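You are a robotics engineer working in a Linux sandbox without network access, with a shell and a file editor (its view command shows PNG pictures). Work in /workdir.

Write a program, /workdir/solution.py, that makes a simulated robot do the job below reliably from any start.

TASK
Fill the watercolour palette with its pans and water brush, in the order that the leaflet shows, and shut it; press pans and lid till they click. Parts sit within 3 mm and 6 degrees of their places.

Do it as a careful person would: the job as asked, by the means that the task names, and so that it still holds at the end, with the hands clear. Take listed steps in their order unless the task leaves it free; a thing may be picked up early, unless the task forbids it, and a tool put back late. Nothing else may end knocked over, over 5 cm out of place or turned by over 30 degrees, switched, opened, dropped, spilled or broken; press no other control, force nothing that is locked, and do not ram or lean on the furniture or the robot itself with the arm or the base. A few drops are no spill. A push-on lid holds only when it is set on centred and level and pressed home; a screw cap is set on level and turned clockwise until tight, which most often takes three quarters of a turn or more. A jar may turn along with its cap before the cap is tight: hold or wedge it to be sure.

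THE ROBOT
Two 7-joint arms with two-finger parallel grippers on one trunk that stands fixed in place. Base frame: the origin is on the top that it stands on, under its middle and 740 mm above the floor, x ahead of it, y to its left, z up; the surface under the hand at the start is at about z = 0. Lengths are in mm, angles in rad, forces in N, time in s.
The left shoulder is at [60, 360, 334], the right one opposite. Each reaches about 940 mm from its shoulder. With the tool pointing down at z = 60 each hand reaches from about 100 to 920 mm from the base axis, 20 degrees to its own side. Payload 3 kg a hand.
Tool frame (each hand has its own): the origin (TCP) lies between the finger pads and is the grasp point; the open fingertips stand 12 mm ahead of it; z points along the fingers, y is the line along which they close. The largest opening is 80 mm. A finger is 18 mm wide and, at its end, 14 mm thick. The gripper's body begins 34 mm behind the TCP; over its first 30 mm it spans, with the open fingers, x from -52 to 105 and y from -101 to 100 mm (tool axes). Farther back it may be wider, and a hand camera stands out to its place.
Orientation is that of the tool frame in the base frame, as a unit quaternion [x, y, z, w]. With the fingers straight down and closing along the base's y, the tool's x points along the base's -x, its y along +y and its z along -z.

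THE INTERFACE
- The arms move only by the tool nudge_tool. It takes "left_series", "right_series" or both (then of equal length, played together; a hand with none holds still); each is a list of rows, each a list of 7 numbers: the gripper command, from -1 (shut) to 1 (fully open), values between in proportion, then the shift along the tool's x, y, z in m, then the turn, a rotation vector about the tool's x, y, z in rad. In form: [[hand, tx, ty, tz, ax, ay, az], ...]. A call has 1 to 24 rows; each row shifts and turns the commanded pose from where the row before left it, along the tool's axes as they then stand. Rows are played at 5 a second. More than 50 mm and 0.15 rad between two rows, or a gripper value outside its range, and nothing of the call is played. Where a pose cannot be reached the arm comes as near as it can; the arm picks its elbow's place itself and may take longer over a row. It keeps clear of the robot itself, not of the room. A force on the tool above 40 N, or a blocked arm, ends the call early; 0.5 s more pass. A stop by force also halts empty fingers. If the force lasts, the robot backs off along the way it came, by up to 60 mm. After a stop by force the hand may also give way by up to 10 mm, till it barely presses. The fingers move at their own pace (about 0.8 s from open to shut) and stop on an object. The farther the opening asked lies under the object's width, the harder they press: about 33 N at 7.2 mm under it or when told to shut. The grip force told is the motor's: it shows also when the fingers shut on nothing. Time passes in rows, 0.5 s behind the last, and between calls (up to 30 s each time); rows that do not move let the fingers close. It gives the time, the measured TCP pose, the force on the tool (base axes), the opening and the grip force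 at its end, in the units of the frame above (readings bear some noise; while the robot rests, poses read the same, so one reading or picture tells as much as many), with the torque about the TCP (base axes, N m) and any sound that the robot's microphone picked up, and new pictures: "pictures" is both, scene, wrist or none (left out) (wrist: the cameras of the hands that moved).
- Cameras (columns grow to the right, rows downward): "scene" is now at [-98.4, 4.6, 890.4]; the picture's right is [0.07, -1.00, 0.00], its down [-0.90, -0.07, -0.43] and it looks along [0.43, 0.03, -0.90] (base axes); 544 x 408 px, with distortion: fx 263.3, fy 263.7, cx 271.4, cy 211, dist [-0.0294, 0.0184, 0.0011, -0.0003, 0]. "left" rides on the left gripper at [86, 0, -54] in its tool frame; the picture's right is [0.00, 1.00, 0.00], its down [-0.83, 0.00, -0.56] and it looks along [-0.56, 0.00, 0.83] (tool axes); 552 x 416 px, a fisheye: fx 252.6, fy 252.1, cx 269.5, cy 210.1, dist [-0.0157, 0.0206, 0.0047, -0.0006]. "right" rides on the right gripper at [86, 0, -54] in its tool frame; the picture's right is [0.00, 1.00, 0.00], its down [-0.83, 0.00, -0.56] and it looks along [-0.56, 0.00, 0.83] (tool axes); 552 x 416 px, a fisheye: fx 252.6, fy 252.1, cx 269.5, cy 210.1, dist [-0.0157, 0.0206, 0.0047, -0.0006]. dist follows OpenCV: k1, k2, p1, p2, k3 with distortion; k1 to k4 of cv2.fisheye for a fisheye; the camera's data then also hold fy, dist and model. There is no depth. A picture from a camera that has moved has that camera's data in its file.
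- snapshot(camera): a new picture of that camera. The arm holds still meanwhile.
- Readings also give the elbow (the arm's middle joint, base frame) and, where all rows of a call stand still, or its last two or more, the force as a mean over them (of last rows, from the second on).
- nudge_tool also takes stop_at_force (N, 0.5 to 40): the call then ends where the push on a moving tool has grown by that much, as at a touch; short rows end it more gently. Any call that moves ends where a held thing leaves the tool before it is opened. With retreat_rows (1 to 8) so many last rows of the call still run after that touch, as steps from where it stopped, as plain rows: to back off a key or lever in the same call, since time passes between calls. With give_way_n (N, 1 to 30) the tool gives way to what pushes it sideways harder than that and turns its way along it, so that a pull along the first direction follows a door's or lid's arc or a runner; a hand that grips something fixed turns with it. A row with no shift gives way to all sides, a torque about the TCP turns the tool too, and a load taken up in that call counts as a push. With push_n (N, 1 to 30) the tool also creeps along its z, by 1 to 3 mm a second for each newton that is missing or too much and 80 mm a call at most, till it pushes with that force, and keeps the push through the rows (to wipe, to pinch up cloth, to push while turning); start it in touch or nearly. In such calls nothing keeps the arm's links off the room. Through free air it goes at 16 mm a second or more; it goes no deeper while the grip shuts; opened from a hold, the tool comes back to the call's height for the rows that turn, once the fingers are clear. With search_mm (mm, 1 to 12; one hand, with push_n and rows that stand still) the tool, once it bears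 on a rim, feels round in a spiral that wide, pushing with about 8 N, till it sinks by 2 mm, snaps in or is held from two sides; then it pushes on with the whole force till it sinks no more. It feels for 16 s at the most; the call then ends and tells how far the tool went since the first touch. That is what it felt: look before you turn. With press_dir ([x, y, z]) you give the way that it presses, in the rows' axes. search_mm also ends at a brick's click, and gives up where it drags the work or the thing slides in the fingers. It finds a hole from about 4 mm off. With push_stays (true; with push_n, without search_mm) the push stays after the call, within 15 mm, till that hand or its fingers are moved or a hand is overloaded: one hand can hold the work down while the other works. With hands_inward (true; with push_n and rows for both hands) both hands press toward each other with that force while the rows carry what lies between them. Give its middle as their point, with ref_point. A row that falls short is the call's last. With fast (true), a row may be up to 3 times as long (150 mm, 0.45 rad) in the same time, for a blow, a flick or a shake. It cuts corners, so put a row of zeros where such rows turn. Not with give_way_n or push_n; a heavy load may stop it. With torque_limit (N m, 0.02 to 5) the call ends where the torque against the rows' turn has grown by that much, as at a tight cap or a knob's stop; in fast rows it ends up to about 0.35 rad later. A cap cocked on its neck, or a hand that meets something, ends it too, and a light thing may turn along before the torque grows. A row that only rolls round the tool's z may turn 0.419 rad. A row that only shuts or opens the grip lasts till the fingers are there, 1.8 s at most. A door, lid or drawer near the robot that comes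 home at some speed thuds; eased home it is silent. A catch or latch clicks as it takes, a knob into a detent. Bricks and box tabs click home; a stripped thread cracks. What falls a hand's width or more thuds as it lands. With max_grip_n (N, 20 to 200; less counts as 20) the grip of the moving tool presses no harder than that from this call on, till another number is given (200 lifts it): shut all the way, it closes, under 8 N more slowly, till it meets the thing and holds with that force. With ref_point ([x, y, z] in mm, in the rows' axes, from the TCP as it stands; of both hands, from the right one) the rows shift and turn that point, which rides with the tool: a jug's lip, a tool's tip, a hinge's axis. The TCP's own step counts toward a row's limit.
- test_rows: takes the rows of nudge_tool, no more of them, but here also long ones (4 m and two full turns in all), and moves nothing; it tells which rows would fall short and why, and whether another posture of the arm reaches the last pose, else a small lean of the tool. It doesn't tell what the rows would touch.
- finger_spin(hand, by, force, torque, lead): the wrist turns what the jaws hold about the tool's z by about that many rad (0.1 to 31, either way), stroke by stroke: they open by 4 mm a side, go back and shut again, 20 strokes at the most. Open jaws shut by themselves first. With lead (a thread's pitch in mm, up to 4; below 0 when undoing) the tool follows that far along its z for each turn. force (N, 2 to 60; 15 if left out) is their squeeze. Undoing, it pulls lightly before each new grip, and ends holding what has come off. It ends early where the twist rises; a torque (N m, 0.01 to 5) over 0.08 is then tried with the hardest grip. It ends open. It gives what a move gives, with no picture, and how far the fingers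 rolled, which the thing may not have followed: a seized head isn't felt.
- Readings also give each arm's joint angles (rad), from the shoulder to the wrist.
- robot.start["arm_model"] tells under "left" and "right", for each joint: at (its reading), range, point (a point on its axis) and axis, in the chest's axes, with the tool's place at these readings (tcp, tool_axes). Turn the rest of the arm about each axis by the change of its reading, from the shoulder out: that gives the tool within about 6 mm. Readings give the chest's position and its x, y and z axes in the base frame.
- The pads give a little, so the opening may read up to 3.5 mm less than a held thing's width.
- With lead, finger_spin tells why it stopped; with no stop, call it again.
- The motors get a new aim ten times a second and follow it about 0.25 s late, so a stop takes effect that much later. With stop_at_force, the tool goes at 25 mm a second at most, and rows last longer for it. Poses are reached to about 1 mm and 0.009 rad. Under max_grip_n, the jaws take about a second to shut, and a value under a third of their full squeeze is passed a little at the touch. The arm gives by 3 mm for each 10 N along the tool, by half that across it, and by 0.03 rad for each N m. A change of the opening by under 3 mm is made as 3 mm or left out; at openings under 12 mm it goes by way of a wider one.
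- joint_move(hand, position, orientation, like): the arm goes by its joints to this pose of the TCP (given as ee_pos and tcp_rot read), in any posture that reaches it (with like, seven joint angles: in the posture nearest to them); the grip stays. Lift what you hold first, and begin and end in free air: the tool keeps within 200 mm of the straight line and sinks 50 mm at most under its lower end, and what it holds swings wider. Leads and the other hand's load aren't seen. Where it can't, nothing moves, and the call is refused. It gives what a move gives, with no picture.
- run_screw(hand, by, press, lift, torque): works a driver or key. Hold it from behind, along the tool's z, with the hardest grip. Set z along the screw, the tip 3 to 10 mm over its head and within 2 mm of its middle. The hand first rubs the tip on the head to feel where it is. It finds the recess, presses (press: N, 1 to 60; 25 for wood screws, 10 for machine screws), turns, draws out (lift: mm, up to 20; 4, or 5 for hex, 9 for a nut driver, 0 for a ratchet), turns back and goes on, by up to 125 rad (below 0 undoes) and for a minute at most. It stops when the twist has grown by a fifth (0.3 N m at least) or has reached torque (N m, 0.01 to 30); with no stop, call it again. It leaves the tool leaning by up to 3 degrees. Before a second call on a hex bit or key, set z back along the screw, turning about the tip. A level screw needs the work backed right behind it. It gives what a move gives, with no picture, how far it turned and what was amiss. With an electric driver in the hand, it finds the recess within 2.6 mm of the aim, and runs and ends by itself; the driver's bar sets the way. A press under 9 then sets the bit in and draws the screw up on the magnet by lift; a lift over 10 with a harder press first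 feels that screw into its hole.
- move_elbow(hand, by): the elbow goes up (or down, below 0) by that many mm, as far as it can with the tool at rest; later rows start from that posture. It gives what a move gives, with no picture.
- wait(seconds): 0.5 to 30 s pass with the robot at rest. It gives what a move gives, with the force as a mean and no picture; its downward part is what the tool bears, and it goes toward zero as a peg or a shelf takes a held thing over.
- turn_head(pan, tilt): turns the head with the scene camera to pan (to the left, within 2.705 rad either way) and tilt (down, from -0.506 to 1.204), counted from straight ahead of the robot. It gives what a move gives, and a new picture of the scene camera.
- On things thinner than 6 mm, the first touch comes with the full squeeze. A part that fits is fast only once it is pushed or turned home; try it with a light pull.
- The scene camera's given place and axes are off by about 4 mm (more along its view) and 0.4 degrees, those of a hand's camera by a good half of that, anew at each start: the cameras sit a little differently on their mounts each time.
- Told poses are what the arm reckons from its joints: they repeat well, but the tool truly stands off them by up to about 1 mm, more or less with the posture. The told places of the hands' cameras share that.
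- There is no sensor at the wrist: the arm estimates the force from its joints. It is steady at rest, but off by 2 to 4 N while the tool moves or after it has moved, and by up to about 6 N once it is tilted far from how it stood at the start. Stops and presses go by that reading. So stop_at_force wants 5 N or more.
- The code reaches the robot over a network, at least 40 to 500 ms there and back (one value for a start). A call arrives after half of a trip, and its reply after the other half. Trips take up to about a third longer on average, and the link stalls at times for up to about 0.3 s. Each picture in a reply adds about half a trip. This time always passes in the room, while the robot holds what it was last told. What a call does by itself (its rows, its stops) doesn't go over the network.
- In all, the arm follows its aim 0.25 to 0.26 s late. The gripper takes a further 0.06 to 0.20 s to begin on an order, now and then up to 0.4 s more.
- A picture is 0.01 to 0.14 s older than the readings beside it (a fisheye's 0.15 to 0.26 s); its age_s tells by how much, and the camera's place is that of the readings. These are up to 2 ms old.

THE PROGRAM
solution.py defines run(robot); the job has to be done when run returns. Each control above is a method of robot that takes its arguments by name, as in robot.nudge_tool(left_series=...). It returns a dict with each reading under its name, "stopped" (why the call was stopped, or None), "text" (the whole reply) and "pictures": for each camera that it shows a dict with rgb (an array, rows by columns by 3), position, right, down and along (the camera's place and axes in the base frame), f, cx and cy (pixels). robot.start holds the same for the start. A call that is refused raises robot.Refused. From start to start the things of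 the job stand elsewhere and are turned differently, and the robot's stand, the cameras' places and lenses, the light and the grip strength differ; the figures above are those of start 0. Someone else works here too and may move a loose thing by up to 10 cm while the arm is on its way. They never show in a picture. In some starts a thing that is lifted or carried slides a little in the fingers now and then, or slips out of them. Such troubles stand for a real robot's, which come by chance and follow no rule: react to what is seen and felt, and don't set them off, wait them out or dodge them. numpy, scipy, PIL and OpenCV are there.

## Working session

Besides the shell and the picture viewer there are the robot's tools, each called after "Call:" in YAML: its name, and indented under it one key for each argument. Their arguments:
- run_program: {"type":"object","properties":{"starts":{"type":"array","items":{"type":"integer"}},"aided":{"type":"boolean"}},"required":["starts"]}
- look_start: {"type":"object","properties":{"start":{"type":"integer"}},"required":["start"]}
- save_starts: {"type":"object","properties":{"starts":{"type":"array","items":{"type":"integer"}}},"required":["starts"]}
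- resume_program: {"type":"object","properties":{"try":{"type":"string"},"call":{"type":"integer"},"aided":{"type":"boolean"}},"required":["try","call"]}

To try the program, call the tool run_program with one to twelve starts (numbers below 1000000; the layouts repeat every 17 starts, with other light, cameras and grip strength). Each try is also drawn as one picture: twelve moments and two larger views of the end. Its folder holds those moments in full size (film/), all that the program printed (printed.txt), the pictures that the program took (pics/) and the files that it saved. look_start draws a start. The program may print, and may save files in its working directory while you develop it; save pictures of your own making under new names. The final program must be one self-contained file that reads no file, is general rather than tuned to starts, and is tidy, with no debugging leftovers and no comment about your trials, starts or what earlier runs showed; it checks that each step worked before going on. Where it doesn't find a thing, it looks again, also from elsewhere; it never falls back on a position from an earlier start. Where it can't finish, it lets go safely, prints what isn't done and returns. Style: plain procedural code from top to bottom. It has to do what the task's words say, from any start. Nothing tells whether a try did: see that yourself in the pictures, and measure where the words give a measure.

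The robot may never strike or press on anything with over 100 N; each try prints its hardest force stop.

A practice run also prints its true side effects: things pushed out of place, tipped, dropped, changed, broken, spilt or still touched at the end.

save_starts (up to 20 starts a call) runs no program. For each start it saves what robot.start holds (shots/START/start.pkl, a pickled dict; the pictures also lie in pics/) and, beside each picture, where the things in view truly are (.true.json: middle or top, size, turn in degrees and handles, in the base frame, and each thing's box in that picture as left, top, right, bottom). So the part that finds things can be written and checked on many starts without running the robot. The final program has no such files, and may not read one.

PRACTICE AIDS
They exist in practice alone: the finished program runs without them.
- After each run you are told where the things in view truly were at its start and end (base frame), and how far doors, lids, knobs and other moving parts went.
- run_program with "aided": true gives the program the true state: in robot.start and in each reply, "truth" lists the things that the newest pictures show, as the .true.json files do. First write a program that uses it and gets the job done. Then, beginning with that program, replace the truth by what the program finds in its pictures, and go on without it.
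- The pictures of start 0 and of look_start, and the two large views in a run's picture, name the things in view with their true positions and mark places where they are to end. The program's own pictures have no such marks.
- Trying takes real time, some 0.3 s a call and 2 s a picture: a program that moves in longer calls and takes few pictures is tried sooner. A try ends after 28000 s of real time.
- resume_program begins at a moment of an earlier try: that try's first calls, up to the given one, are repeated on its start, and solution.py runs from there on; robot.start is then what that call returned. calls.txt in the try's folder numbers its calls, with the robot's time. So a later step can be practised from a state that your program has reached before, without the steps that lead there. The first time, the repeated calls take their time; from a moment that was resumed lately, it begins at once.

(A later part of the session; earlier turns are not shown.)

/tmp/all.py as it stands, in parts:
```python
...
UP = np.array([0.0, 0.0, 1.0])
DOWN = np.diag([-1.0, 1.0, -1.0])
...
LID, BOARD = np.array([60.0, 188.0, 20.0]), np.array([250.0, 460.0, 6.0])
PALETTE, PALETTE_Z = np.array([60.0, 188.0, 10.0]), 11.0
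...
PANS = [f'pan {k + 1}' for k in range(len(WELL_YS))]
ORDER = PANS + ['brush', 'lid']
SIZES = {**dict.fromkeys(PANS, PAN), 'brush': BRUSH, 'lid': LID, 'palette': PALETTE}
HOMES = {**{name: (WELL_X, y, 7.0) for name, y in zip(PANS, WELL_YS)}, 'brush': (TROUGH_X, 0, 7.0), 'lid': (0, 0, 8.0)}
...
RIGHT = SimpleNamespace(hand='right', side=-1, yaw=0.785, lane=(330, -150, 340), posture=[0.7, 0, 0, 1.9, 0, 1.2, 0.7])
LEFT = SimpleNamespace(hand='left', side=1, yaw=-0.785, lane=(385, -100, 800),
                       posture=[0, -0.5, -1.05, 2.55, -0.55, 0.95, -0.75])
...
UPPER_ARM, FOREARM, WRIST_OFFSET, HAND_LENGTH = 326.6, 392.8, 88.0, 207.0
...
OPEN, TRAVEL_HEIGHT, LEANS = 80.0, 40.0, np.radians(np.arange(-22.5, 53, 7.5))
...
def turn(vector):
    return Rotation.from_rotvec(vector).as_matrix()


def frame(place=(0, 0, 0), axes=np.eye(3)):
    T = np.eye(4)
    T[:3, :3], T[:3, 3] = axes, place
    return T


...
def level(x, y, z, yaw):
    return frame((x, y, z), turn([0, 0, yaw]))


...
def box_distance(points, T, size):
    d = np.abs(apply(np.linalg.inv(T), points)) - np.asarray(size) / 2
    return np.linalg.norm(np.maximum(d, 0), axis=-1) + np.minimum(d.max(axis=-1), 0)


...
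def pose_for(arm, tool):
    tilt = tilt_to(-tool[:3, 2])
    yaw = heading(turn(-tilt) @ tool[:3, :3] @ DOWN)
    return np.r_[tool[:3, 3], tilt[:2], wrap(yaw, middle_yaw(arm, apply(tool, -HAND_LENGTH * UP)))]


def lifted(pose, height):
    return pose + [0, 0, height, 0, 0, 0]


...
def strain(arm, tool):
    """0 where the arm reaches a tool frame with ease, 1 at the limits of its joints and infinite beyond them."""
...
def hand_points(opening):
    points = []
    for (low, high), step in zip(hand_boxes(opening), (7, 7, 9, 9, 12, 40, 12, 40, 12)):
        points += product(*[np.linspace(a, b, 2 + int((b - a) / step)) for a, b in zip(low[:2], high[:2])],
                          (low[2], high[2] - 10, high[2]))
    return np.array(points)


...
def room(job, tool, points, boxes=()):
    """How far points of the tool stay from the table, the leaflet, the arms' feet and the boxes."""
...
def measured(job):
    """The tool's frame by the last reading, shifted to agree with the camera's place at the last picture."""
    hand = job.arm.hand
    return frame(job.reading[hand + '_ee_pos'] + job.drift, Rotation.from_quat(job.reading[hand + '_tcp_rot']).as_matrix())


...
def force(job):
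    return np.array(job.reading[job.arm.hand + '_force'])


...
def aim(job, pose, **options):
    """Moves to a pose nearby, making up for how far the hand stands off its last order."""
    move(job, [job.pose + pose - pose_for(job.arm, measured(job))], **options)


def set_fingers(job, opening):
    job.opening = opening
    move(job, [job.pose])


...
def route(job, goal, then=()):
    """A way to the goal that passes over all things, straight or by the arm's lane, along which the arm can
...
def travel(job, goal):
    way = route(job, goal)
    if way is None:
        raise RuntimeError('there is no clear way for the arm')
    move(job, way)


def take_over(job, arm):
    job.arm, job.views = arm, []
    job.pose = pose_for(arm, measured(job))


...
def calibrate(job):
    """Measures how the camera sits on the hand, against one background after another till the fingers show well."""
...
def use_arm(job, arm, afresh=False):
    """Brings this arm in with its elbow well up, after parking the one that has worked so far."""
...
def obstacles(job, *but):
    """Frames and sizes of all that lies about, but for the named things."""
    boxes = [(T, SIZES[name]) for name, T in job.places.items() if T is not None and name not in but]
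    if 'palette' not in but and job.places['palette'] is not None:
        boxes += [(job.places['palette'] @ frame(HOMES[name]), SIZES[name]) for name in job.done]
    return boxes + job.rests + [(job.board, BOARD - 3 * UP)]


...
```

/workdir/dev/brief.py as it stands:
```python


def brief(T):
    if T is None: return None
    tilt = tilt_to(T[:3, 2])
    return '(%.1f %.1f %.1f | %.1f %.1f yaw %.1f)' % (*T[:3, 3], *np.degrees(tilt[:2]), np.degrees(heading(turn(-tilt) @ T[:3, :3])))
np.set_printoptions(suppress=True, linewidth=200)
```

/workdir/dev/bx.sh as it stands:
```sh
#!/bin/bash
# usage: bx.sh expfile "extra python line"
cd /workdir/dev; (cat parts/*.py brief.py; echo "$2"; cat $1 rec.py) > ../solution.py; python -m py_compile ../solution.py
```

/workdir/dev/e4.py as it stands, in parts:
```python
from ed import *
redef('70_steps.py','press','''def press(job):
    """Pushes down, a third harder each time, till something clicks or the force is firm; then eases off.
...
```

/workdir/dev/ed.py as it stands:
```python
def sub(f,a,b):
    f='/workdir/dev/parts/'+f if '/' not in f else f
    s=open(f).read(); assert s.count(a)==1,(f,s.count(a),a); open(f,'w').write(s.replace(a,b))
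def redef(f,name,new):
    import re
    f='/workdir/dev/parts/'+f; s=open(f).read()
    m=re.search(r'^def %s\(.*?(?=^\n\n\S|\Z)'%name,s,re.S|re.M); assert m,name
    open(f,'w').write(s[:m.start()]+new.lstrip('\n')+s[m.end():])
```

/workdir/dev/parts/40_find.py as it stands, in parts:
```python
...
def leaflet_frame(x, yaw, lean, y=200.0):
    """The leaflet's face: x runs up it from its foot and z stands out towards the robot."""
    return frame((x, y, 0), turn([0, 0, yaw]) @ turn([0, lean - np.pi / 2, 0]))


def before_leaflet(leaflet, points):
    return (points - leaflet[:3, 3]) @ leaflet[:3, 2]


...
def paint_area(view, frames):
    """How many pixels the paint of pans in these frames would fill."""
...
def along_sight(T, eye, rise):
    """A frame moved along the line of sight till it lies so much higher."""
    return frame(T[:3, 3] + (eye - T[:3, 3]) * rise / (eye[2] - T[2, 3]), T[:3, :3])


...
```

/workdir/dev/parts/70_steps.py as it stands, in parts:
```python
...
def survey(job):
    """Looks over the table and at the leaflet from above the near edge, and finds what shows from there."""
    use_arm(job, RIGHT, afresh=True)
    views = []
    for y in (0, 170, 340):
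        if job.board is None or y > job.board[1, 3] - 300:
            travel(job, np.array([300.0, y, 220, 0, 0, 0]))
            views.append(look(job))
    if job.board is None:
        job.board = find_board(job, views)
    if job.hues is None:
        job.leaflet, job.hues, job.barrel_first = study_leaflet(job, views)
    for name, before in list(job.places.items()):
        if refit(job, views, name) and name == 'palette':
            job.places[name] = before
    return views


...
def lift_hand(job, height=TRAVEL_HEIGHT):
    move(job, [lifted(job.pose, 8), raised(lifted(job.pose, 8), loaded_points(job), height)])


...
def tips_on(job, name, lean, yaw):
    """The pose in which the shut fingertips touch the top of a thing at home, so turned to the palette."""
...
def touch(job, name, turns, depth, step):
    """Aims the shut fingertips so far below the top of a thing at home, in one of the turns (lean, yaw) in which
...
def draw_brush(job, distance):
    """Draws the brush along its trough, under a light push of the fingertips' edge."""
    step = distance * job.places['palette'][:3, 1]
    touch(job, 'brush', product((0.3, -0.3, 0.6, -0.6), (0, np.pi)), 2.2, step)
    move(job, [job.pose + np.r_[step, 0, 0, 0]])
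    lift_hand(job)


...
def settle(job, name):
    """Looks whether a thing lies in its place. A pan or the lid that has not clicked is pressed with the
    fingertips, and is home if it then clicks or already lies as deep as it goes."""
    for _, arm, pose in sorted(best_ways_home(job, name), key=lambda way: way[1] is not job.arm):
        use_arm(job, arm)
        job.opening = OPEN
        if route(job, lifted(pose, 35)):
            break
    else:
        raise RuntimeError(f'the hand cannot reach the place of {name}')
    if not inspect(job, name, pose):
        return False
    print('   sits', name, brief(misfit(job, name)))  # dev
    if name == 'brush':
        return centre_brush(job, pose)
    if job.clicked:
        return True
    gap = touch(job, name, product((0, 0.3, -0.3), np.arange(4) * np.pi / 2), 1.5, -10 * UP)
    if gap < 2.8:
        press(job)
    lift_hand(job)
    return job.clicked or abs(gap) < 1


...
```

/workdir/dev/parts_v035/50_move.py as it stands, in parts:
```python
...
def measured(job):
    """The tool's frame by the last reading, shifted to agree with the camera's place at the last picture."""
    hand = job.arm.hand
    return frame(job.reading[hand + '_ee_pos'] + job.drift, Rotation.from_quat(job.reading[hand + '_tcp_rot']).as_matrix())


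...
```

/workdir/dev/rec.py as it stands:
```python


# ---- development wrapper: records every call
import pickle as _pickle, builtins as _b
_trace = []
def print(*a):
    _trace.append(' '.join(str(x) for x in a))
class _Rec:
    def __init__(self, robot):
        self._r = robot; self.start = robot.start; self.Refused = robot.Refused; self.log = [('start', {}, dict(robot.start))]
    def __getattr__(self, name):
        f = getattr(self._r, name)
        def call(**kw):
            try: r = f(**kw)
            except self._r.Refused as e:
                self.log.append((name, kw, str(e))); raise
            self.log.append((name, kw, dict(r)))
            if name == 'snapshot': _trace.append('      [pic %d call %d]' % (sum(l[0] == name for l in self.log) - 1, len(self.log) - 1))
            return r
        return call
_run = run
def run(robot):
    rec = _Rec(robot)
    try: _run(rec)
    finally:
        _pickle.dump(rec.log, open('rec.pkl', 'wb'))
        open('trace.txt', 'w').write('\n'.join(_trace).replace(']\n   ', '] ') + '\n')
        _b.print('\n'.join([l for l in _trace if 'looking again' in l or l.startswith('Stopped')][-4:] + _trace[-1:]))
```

```bash
cd /workdir/dev; python3 - <<'E'
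from ed import *
redef('70_steps.py','tips_on','''def tips_on(job, name, tilt, yaw):
    """The tool's frame, so turned to the palette, in which the shut fingertips touch the top of a thing at home."""
    top = HOMES[name] + SIZES[name] * UP / 2
    seen = job.places['palette'] @ frame(top, turn([*tilt, 0]) @ turn([0, 0, yaw]) @ DOWN)
    fingers = hand_points(0) @ seen[:3, :3].T
    tips = fingers[fingers[:, 2] < fingers[:, 2].min() + 0.5].mean(axis=0)
    return frame(-tips) @ along_sight(seen, job.view['eye'], PALETTE_Z + top[2] - seen[2, 3])
''')
redef('70_steps.py','touch','''def touch(job, name, tilts, yaws, depth, step):
    """Aims the shut fingertips so far below the top of a thing at home, with the hand as upright as lets the arm
    go on by the step. Tells how far above that top they come to stand."""
    def cost(arm, tool):
        pose = pose_for(arm, tool)
        return arm is not job.arm, 10 * np.hypot(*pose[3:5]) + abs(pose[5] - job.pose[5])

    tools, boxes = [tips_on(job, name, tilt, yaw) for tilt, yaw in product(tilts, yaws)], obstacles(job, name, 'palette')
    for arm, tool in sorted(product((RIGHT, LEFT), tools), key=lambda option: cost(*option)):
        if strain(arm, tool) < 0.7 and room(job, tool, hand_points(0), boxes) > 4:
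            use_arm(job, arm)
            job.opening, pose = 0, pose_for(arm, tool)
            if route(job, lifted(pose, 25), [lifted(pose, -depth), lifted(pose, -depth) + np.r_[step, 0, 0, 0]]):
                break
    else:
        raise RuntimeError(f'the fingertips cannot reach {name}')
    set_fingers(job, 0)
    travel(job, lifted(pose, 25))
    aim(job, lifted(pose, 9))
    with suppress(RuntimeError):
        aim(job, lifted(pose, -depth), stop_at_force=15)
    print('   fingertips', arm.hand, np.round(pose, 2), measured(job)[2, 3] - pose[2], force(job))  # dev
    return measured(job)[2, 3] - pose[2]
''')
sub('70_steps.py',"""product((0.3, -0.3, 0.6, -0.6), (0, np.pi)), 2.2, step)""","""product((0,), (0.3, -0.3, 0.6, -0.6)), (0, np.pi), 2.2, step)""")
sub('70_steps.py',"""    gap = touch(job, name, product((0, 0.3, -0.3), np.arange(4) * np.pi / 2), 1.5, -10 * UP)
""","""    tilts = np.vstack([tilt * np.eye(2) for tilt in np.arange(-0.8, 0.9, 0.2)])
    gap = touch(job, name, tilts, np.arange(4) * np.pi / 2, 1.5, -10 * UP)
""")
E
cat > t41.py <<'E'
from lib import *
import lib
job=SimpleNamespace(leaflet=leaflet_frame(525,0,0.4),rests=[],board=level(340,390,3,0),view=dict(eye=np.array([300,400,120.])))
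for px,py in ((260,390),(256,397),(260,290),(210,140)):
  job.board=level(px+80,py,3,0)
  for k,name in enumerate(ORDER):
    if name=='brush': continue
    job.places={'palette':level(px,py,11,0)}; job.done=ORDER[:k]
    boxes=obstacles(job,name,'palette')
    o=[]
    for arm in (RIGHT,LEFT):
        ok=[(round(float(np.hypot(*t)),1),tuple(np.round(t,1).tolist()),round(y,1)) for t in np.vstack([tilt * np.eye(2) for tilt in np.arange(-0.8, 0.9, 0.2)]) for y in (np.arange(4)*np.pi/2).tolist() if strain(arm,tips_on(job,name,t,y))<0.7 and room(job,tips_on(job,name,t,y),hand_points(0),boxes)>4]
        o.append((len(ok),sorted(ok)[:1]))
    print(px,py,name,o)
E
./build.sh; head -20 lib.py; python3 t41.py
```

```text
1605 ../solution.py
import glob
_src=''.join(open(f).read() for f in sorted(glob.glob('/workdir/dev/parts/*.py'))+['/workdir/dev/brief.py'])
exec(compile(_src,'/tmp/all.py','exec')); open('/tmp/all.py','w').write(_src)
from rl import *
from PIL import Image
def dev(c):
    r=c['reading']; h=c['hand']
    return develop(c,r[h+'_gripper_width'])
def views(run): return [dev(c) for c in shots(run) if c['hand']!='scene']
def truths(vs):
    T={}
    for v in vs:
        for t in v['truth'] or []: T[(t['name'],tuple(t['centre']))]=t
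    return list(T.values())
def ruled(im,xs,ys,g=10):
    im=np.ascontiguousarray(bright(im))
    for i in range(1,len(xs)):
        if xs[i]//g!=xs[i-1]//g: cv2.line(im,(0,i),(8,i),(0,255,0)); cv2.putText(im,str(int(round(xs[i]))),(10,i+4),0,0.35,(0,255,0))
    for i in range(1,len(ys)):
        if ys[i]//g!=ys[i-1]//g: cv2.line(im,(i,0),(i,8),(0,255,0)); cv2.putText(im,str(int(round(ys[i]))),(i-8,18),0,0.35,(0,255,0))
260 390 pan 1 [(2, [(0.6, (0.6, 0.0), 4.7)]), (4, [(0.6, (-0.6, -0.0), 1.6)])]
260 390 pan 2 [(6, [(0.4, (0.4, 0.0), 0.0)]), (3, [(0.6, (0.0, 0.6), 0.0)])]
260 390 pan 3 [(8, [(0.2, (0.2, 0.0), 0.0)]), (3, [(0.6, (0.0, 0.6), 0.0)])]
260 390 pan 4 [(24, [(0.0, (-0.0, -0.0), 1.6)]), (2, [(0.6, (0.0, 0.6), 0.0)])]
260 390 pan 5 [(31, [(0.0, (-0.0, -0.0), 1.6)]), (2, [(0.6, (0.0, 0.6), 0.0)])]
260 390 pan 6 [(31, [(0.0, (-0.0, -0.0), 1.6)]), (2, [(0.6, (0.0, 0.6), 0.0)])]
260 390 pan 7 [(41, [(0.0, (-0.0, -0.0), 1.6)]), (3, [(0.6, (0.0, 0.6), 0.0)])]
260 390 lid [(12, [(0.0, (-0.0, -0.0), 3.1)]), (2, [(0.6, (0.0, 0.6), 0.0)])]
256 397 pan 1 [(1, [(0.6, (0.6, 0.0), 4.7)]), (4, [(0.6, (-0.6, -0.0), 1.6)])]
256 397 pan 2 [(4, [(0.4, (0.4, 0.0), 0.0)]), (3, [(0.6, (0.0, 0.6), 0.0)])]
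256 397 pan 3 [(4, [(0.2, (0.2, 0.0), 1.6)]), (3, [(0.6, (0.0, 0.6), 0.0)])]
256 397 pan 4 [(13, [(0.0, (-0.0, -0.0), 1.6)]), (2, [(0.6, (0.0, 0.6), 0.0)])]
256 397 pan 5 [(21, [(0.0, (-0.0, -0.0), 3.1)]), (2, [(0.6, (0.0, 0.6), 0.0)])]
256 397 pan 6 [(21, [(0.0, (-0.0, -0.0), 3.1)]), (2, [(0.6, (0.0, 0.6), 0.0)])]
256 397 pan 7 [(32, [(0.0, (-0.0, -0.0), 1.6)]), (2, [(0.6, (0.0, 0.6), 0.0)])]
256 397 lid [(9, [(0.0, (-0.0, -0.0), 3.1)]), (2, [(0.6, (0.0, 0.6), 0.0)])]
260 290 pan 1 [(31, [(0.0, (-0.0, -0.0), 1.6)]), (2, [(0.6, (0.0, 0.6), 0.0)])]
260 290 pan 2 [(31, [(0.0, (-0.0, -0.0), 1.6)]), (2, [(0.6, (0.0, 0.6), 0.0)])]
260 290 pan 3 [(41, [(0.0, (-0.0, -0.0), 1.6)]), (3, [(0.6, (0.0, 0.6), 0.0)])]
260 290 pan 4 [(47, [(0.0, (-0.0, -0.0), 0.0)]), (3, [(0.6, (0.0, 0.6), 0.0)])]
260 290 pan 5 [(50, [(0.0, (-0.0, -0.0), 0.0)]), (3, [(0.6, (0.0, 0.6), 0.0)])]
260 290 pan 6 [(49, [(0.0, (-0.0, -0.0), 0.0)]), (6, [(0.4, (0.0, 0.4), 0.0)])]
260 290 pan 7 [(55, [(0.0, (-0.0, -0.0), 0.0)]), (8, [(0.4, (0.0, 0.4), 0.0)])]
260 290 lid [(40, [(0.0, (-0.0, -0.0), 0.0)]), (3, [(0.6, (0.0, 0.6), 0.0)])]
210 140 pan 1 [(37, [(0.0, (-0.0, -0.0), 0.0)]), (4, [(0.6, (0.0, 0.6), 0.0)])]
210 140 pan 2 [(51, [(0.0, (-0.0, -0.0), 0.0)]), (4, [(0.6, (0.0, 0.6), 0.0)])]
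210 140 pan 3 [(60, [(0.0, (-0.0, -0.0), 0.0)]), (8, [(0.4, (0.4, 0.0), 0.0)])]
210 140 pan 4 [(59, [(0.0, (-0.0, -0.0), 0.0)]), (13, [(0.4, (0.0, 0.4), 0.0)])]
210 140 pan 5 [(57, [(0.0, (-0.0, -0.0), 0.0)]), (21, [(0.2, (0.0, 0.2), 0.0)])]
210 140 pan 6 [(54, [(0.0, (-0.0, -0.0), 0.0)]), (32, [(0.0, (-0.0, -0.0), 0.0)])]
210 140 pan 7 [(52, [(0.0, (-0.0, -0.0), 0.0)]), (46, [(0.0, (-0.0, -0.0), 0.0)])]
210 140 lid [(60, [(0.0, (-0.0, -0.0), 0.0)]), (12, [(0.4, (0.0, 0.4), 0.0)])]
```

```bash
cd /workdir/dev; python3 - <<'E'
from ed import *
sub('70_steps.py',"""        if strain(arm, tool) < 0.7 and room(job, tool, hand_points(0), boxes) > 4:""","""        if strain(arm, tool) < 0.7 and room(job, tool, hand_points(0), boxes) > (5 if name == 'brush' else 1.6):""")
E
sed -i 's/boxes)>4/boxes)>1.6/; s/,(260,290),(210,140))/)/' t41.py; python3 t41.py
cat > exp_pan.py <<'E'


def run(robot):
    job = SimpleNamespace(robot=robot, reading=robot.start, arm=LEFT, opening=OPEN, mounts={}, drift=np.zeros(3),
                          clicked=False, leaflet=None, board=None, hues=None, rests=[], held=None, done=PANS[:1],
                          places=dict.fromkeys(['palette', 'pan 2']), tried=[], barred=[], regrips=0)
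    job.hues = dict(zip(PANS, np.radians([50, 24, 1, -27, -93, -145, 121]))); job.barrel_first = True
    job.board = level(BOARD_X, BOARD_Y, 3, 0); job.leaflet = leaflet_frame(BOARD_X + 185, 0, 0.4)
    take_over(job, LEFT)
    lift_hand(job, 100)
    def show():
        tt = robot.snapshot(camera='left')['truth']
        print('      ', [(t['centre'], t['yaw'], t['tilt']) for t in tt if 'pan' in t['name'] and t['centre'][2] > 16])
    show()
    job.places['palette'] = level(260, 391, 11, 0)
    job.places['pan 2'] = level(268, 441, 19, 0)
    calibrate(job)
    print(settle(job, "pan 2"), job.clicked)
    show()
E
./bx.sh exp_pan.py 'BOARD_X, BOARD_Y, CLICKED = 340, 390, False'
```

```text
260 390 pan 1 [(2, [(0.6, (0.6, 0.0), 4.7)]), (4, [(0.6, (-0.6, -0.0), 1.6)])]
260 390 pan 2 [(6, [(0.4, (0.4, 0.0), 0.0)]), (3, [(0.6, (0.0, 0.6), 0.0)])]
260 390 pan 3 [(8, [(0.2, (0.2, 0.0), 0.0)]), (3, [(0.6, (0.0, 0.6), 0.0)])]
260 390 pan 4 [(26, [(0.0, (-0.0, -0.0), 1.6)]), (2, [(0.6, (0.0, 0.6), 0.0)])]
260 390 pan 5 [(35, [(0.0, (-0.0, -0.0), 1.6)]), (2, [(0.6, (0.0, 0.6), 0.0)])]
260 390 pan 6 [(35, [(0.0, (-0.0, -0.0), 1.6)]), (2, [(0.6, (0.0, 0.6), 0.0)])]
260 390 pan 7 [(48, [(0.0, (-0.0, -0.0), 0.0)]), (3, [(0.6, (0.0, 0.6), 0.0)])]
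260 390 lid [(14, [(0.0, (-0.0, -0.0), 1.6)]), (2, [(0.6, (0.0, 0.6), 0.0)])]
256 397 pan 1 [(2, [(0.6, (0.6, 0.0), 4.7)]), (4, [(0.6, (-0.6, -0.0), 1.6)])]
256 397 pan 2 [(6, [(0.4, (0.4, 0.0), 0.0)]), (3, [(0.6, (0.0, 0.6), 0.0)])]
256 397 pan 3 [(8, [(0.2, (0.2, 0.0), 0.0)]), (3, [(0.6, (0.0, 0.6), 0.0)])]
256 397 pan 4 [(19, [(0.0, (-0.0, -0.0), 1.6)]), (2, [(0.6, (0.0, 0.6), 0.0)])]
256 397 pan 5 [(29, [(0.0, (-0.0, -0.0), 1.6)]), (2, [(0.6, (0.0, 0.6), 0.0)])]
256 397 pan 6 [(31, [(0.0, (-0.0, -0.0), 1.6)]), (2, [(0.6, (0.0, 0.6), 0.0)])]
256 397 pan 7 [(38, [(0.0, (-0.0, -0.0), 1.6)]), (2, [(0.6, (0.0, 0.6), 0.0)])]
256 397 lid [(10, [(0.0, (-0.0, -0.0), 3.1)]), (2, [(0.6, (0.0, 0.6), 0.0)])]
```

Call:
resume_program:
  try: "039_start248"
  call: 155
  aided: true

```text
start 248: the program ran to its end; ended at 249 s after 19 calls; force stops 0; side effects: none; picture: runs/040_start248/film.png
truly, at the start (base frame, mm): water brush middle [436.0, 390.0, 24.0], turned -180.0 degrees; watercolour pan middle [439.0, 190.0, 12.0], turned 55.0 degrees; watercolour pan middle [472.0, 400.0, 10.0], turned 4.0 degrees; watercolour pan middle [455.0, 275.0, 12.0], turned -80.0 degrees; watercolour pan middle [476.0, 513.0, 9.0], turned 101.0 degrees; watercolour pan middle [203.0, 523.0, 9.0], turned -162.0 degrees; watercolour pan middle [223.0, 576.0, 12.0], turned -29.0 degrees; watercolour pan middle [442.0, 589.0, 12.0], turned 29.0 degrees; palette lid middle [360.0, 390.0, 16.0], turned -90.0 degrees; small board middle [340.0, 390.0, 12.0], turned -90.0 degrees; pocket palette leaflet middle [614.0, 348.0, 133.0], turned -88.0 degrees; watercolour palette middle [260.0, 390.0, 11.0], turned -90.0 degrees; yellow t-shirt middle [310.0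, -48.0, 18.0], its own corners (two of the hem, then the upper outer ends) [[355.0, 16.0, 1.0], [324.0, 77.0, 2.0], [250.0, 6.0, 44.0], [391.0, 22.0, 16.0]], the middle of its top edge [319.0, -133.0, 34.0], 29% lying open
truly, at the end (base frame, mm): water brush middle [436.0, 390.0, 24.0], turned -180.0 degrees; watercolour pan middle [268.0, 466.0, 18.0], turned -90.0 degrees; watercolour pan middle [268.0, 441.0, 18.0], turned 91.0 degrees; watercolour pan middle [455.0, 275.0, 12.0], turned -80.0 degrees; watercolour pan middle [476.0, 513.0, 9.0], turned 100.0 degrees; watercolour pan middle [203.0, 523.0, 9.0], turned -162.0 degrees; watercolour pan middle [223.0, 576.0, 12.0], turned -29.0 degrees; watercolour pan middle [442.0, 589.0, 12.0], turned 29.0 degrees; palette lid middle [360.0, 390.0, 16.0], turned -90.0 degrees; watercolour palette middle [260.0, 391.0, 11.0], turned -90.0 degrees; small board middle [340.0, 390.0, 12.0], turned -90.0 degrees; pocket palette leaflet middle [614.0, 348.0, 133.0], turned -88.0 degrees; yellow t-shirt middle [310.0, -48.0, 18.0], its own corners (two of the hem, then the upper outer ends) [[355.0, 16.0, 1.0], [324.0, 77.0, 2.0], [250.0, 6.0, 44.0], [391.0, 22.0, 16.0]], the middle of its top edge [319.0, -133.0, 34.0], 29% lying open
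       [([268.0, 466.0, 18.0], -90.0, 0), ([268.0, 441.0, 18.0], 91.0, 0)]
```

```bash
cd /workdir/dev; cat ../runs/040_start248/trace.txt | cut -c1-200
```

```text
      [pic 0 call 2]     [([268.0, 466.0, 18.0], -90.0, 0), ([268.0, 441.0, 19.0], 91.0, 0)]    [pic 1 call 5]
mount left [1.06812368 2.15505478 0.63239134] 0 0
      [pic 2 call 10] refit palette 0.72 False (259.9 391.6 12.6 | 0.1 0.2 yaw 0.3)
   refit pan 2 1.0 False (267.6 441.8 20.0 | -0.0 0.0 yaw 0.8)
   sits pan 2 (0.2 0.3 0.3 | -0.2 -0.2 yaw 0.5)
   fingertips left [266.88 441.78  38.99  -0.     0.6    0.01] 1.0174437108185685 [ 0.8 -1.1  1.7]
True True
      [pic 3 call 19]     [([268.0, 466.0, 18.0], -90.0, 0), ([268.0, 441.0, 18.0], 91.0, 0)]
```

```bash
cd /workdir/dev; cp -r parts parts_v040; cat build.sh; ./build.sh final; python3 -m pyflakes ../solution.py 2>&1 | head; awk 'length>120{print FILENAME": "FNR": "length}' parts/*.py | wc -l; awk 'length>120 && !/# dev/{print FILENAME":"FNR": "$0}' parts/*.py; grep -n "dev\b\|brief\|truth" ../solution.py; python3 - <<'E'
import ast,re
src=open('/workdir/solution.py').read(); t=ast.parse(src)
names=[n.id for n in ast.walk(t) if isinstance(n,ast.Name) and isinstance(n.ctx,ast.Load)]
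for f in t.body:
    if isinstance(f,ast.FunctionDef):
        if f.name not in names and f.name!='run': print('unused func',f.name)
        st={n.id for n in ast.walk(f) if isinstance(n,ast.Name) and isinstance(n.ctx,ast.Store)}|{a.arg for g in ast.walk(f) if isinstance(g,(ast.FunctionDef,ast.Lambda)) for a in g.args.args}
        ld={n.id for n in ast.walk(f) if isinstance(n,ast.Name) and isinstance(n.ctx,ast.Load)}
        if st-ld-{'_'}: print(f.name,st-ld-{'_'})
    if isinstance(f,ast.Assign):
        for n in ast.walk(f.targets[0]):
            if isinstance(n,ast.Name) and n.id not in names: print('unused const',n.id)
E
```

```text
#!/bin/bash
cd /workdir/dev
if [ "$1" = final ]; then cat parts/*.py | grep -v '# dev$' > ../solution.py; else cat parts/*.py brief.py rec.py > ../solution.py; fi
python -m py_compile ../solution.py; wc -l ../solution.py
1555 ../solution.py
python3.13: No module named pyflakes
12
parts/40_find.py:69:     return job.board is None or (box_distance(points, job.board, BOARD) < 130) & (before_leaflet(job.leaflet, points) > 0)
parts/40_find.py:130:         guesses += [job.places['palette'] @ frame((x, y, 15 if x else 11), turn([0, 0, yaw]) @ turn([0, 0.26 * np.sign(x), 0]))
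parts/50_move.py:36:         bend = np.arctan2(aside, ahead) - np.arccos((FOREARM ** 2 + stretch ** 2 - UPPER_ARM ** 2) / (2 * FOREARM * stretch))
parts/50_move.py:75:     return frame(job.reading[hand + '_ee_pos'] + job.drift, Rotation.from_quat(job.reading[hand + '_tcp_rot']).as_matrix())
parts/50_move.py:203:             job.reading = job.robot.joint_move(hand=arm.hand, position=place, orientation=[0, 1, 0, 0], like=arm.posture)
parts/60_plan.py:52:     return abs(tool[0, 1]) > 0.99 and tool[2, 0] > -0.08 and tool[2, 2] < -0.65 and -2.5 < tips < 3.5 and abs(tool[1, 3]) < 7
parts/70_steps.py:68:             lookouts += [(arm, tool, paint_area(view, frames) > 150) for arm in (RIGHT, LEFT) if strain(arm, tool) < 0.3]
parts/70_steps.py:203:         job.places['palette'] = along_sight(seen, view['eye'], PALETTE_Z + home[2, 3] - seen[2, 3]) @ np.linalg.inv(home)
parts/70_steps.py:323:     tools, boxes = [tips_on(job, name, tilt, yaw) for tilt, yaw in product(tilts, yaws)], obstacles(job, name, 'palette')
mount_error {'eye'}
find_board {'eye'}
palette_guesses {'seen'}
lid_guesses {'seen'}
brush_guesses {'seen'}
```

```bash
cd /workdir/dev; python3 - <<'E'
from ed import *
sub('40_find.py',"""    return job.board is None or (box_distance(points, job.board, BOARD) < 130) & (before_leaflet(job.leaflet, points) > 0)
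""","""    if job.board is None:
        return True
    return (box_distance(points, job.board, BOARD) < 130) & (before_leaflet(job.leaflet, points) > 0)
""")
sub('40_find.py',"""        guesses += [job.places['palette'] @ frame((x, y, 15 if x else 11), turn([0, 0, yaw]) @ turn([0, 0.26 * np.sign(x), 0]))
                    for x, y, yaw in product(range(-45, 46, 15), range(-28, 29, 14), (0, 0.17, -0.17))]
""","""        for x, y, yaw in product(range(-45, 46, 15), range(-28, 29, 14), (0, 0.17, -0.17)):
            slant = turn([0, 0, yaw]) @ turn([0, 0.26 * np.sign(x), 0])
            guesses.append(job.places['palette'] @ frame((x, y, 15 if x else 11), slant))
""")
sub('50_move.py',"""        bend = np.arctan2(aside, ahead) - np.arccos((FOREARM ** 2 + stretch ** 2 - UPPER_ARM ** 2) / (2 * FOREARM * stretch))
""","""        cosine = (FOREARM ** 2 + stretch ** 2 - UPPER_ARM ** 2) / (2 * FOREARM * stretch)
        bend = np.arctan2(aside, ahead) - np.arccos(cosine)
""")
sub('50_move.py',"""    hand = job.arm.hand
    return frame(job.reading[hand + '_ee_pos'] + job.drift, Rotation.from_quat(job.reading[hand + '_tcp_rot']).as_matrix())
""","""    axes = Rotation.from_quat(job.reading[job.arm.hand + '_tcp_rot']).as_matrix()
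    return frame(job.reading[job.arm.hand + '_ee_pos'] + job.drift, axes)
""")
sub('50_move.py',"""            job.reading = job.robot.joint_move(hand=arm.hand, position=place, orientation=[0, 1, 0, 0], like=arm.posture)
""","""            job.reading = job.robot.joint_move(hand=arm.hand, position=place, orientation=[0, 1, 0, 0],
                                               like=arm.posture)
""")
sub('60_plan.py',"""    return abs(tool[0, 1]) > 0.99 and tool[2, 0] > -0.08 and tool[2, 2] < -0.65 and -2.5 < tips < 3.5 and abs(tool[1, 3]) < 7
""","""    upright = tool[2, 0] > -0.08 and tool[2, 2] < -0.65
    return abs(tool[0, 1]) > 0.99 and upright and -2.5 < tips < 3.5 and abs(tool[1, 3]) < 7
""")
sub('70_steps.py',"""            lookouts += [(arm, tool, paint_area(view, frames) > 150) for arm in (RIGHT, LEFT) if strain(arm, tool) < 0.3]
""","""            lookouts += [(arm, tool, paint_area(view, frames) > 150)
                         for arm in (RIGHT, LEFT) if strain(arm, tool) < 0.3]
""")
sub('70_steps.py',"""        job.places['palette'] = along_sight(seen, view['eye'], PALETTE_Z + home[2, 3] - seen[2, 3]) @ np.linalg.inv(home)
""","""        seen = along_sight(seen, view['eye'], PALETTE_Z + home[2, 3] - seen[2, 3])
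        job.places['palette'] = seen @ np.linalg.inv(home)
""")
sub('70_steps.py',"""    tools, boxes = [tips_on(job, name, tilt, yaw) for tilt, yaw in product(tilts, yaws)], obstacles(job, name, 'palette')
""","""    tools = [tips_on(job, name, tilt, yaw) for tilt, yaw in product(tilts, yaws)]
    boxes = obstacles(job, name, 'palette')
""")
E
./build.sh; grep -n "truth" rec.py brief.py | head; cat rec.py
```

```text
1614 ../solution.py


# ---- development wrapper: records every call
import pickle as _pickle, builtins as _b
_trace = []
def print(*a):
    _trace.append(' '.join(str(x) for x in a))
class _Rec:
    def __init__(self, robot):
        self._r = robot; self.start = robot.start; self.Refused = robot.Refused; self.log = [('start', {}, dict(robot.start))]
    def __getattr__(self, name):
        f = getattr(self._r, name)
        def call(**kw):
            try: r = f(**kw)
            except self._r.Refused as e:
                self.log.append((name, kw, str(e))); raise
            self.log.append((name, kw, dict(r)))
            if name == 'snapshot': _trace.append('      [pic %d call %d]' % (sum(l[0] == name for l in self.log) - 1, len(self.log) - 1))
            return r
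        return call
_run = run
def run(robot):
    rec = _Rec(robot)
    try: _run(rec)
    finally:
        _pickle.dump(rec.log, open('rec.pkl', 'wb'))
        open('trace.txt', 'w').write('\n'.join(_trace).replace(']\n   ', '] ') + '\n')
        _b.print('\n'.join([l for l in _trace if 'looking again' in l or l.startswith('Stopped')][-4:] + _trace[-1:]))
```

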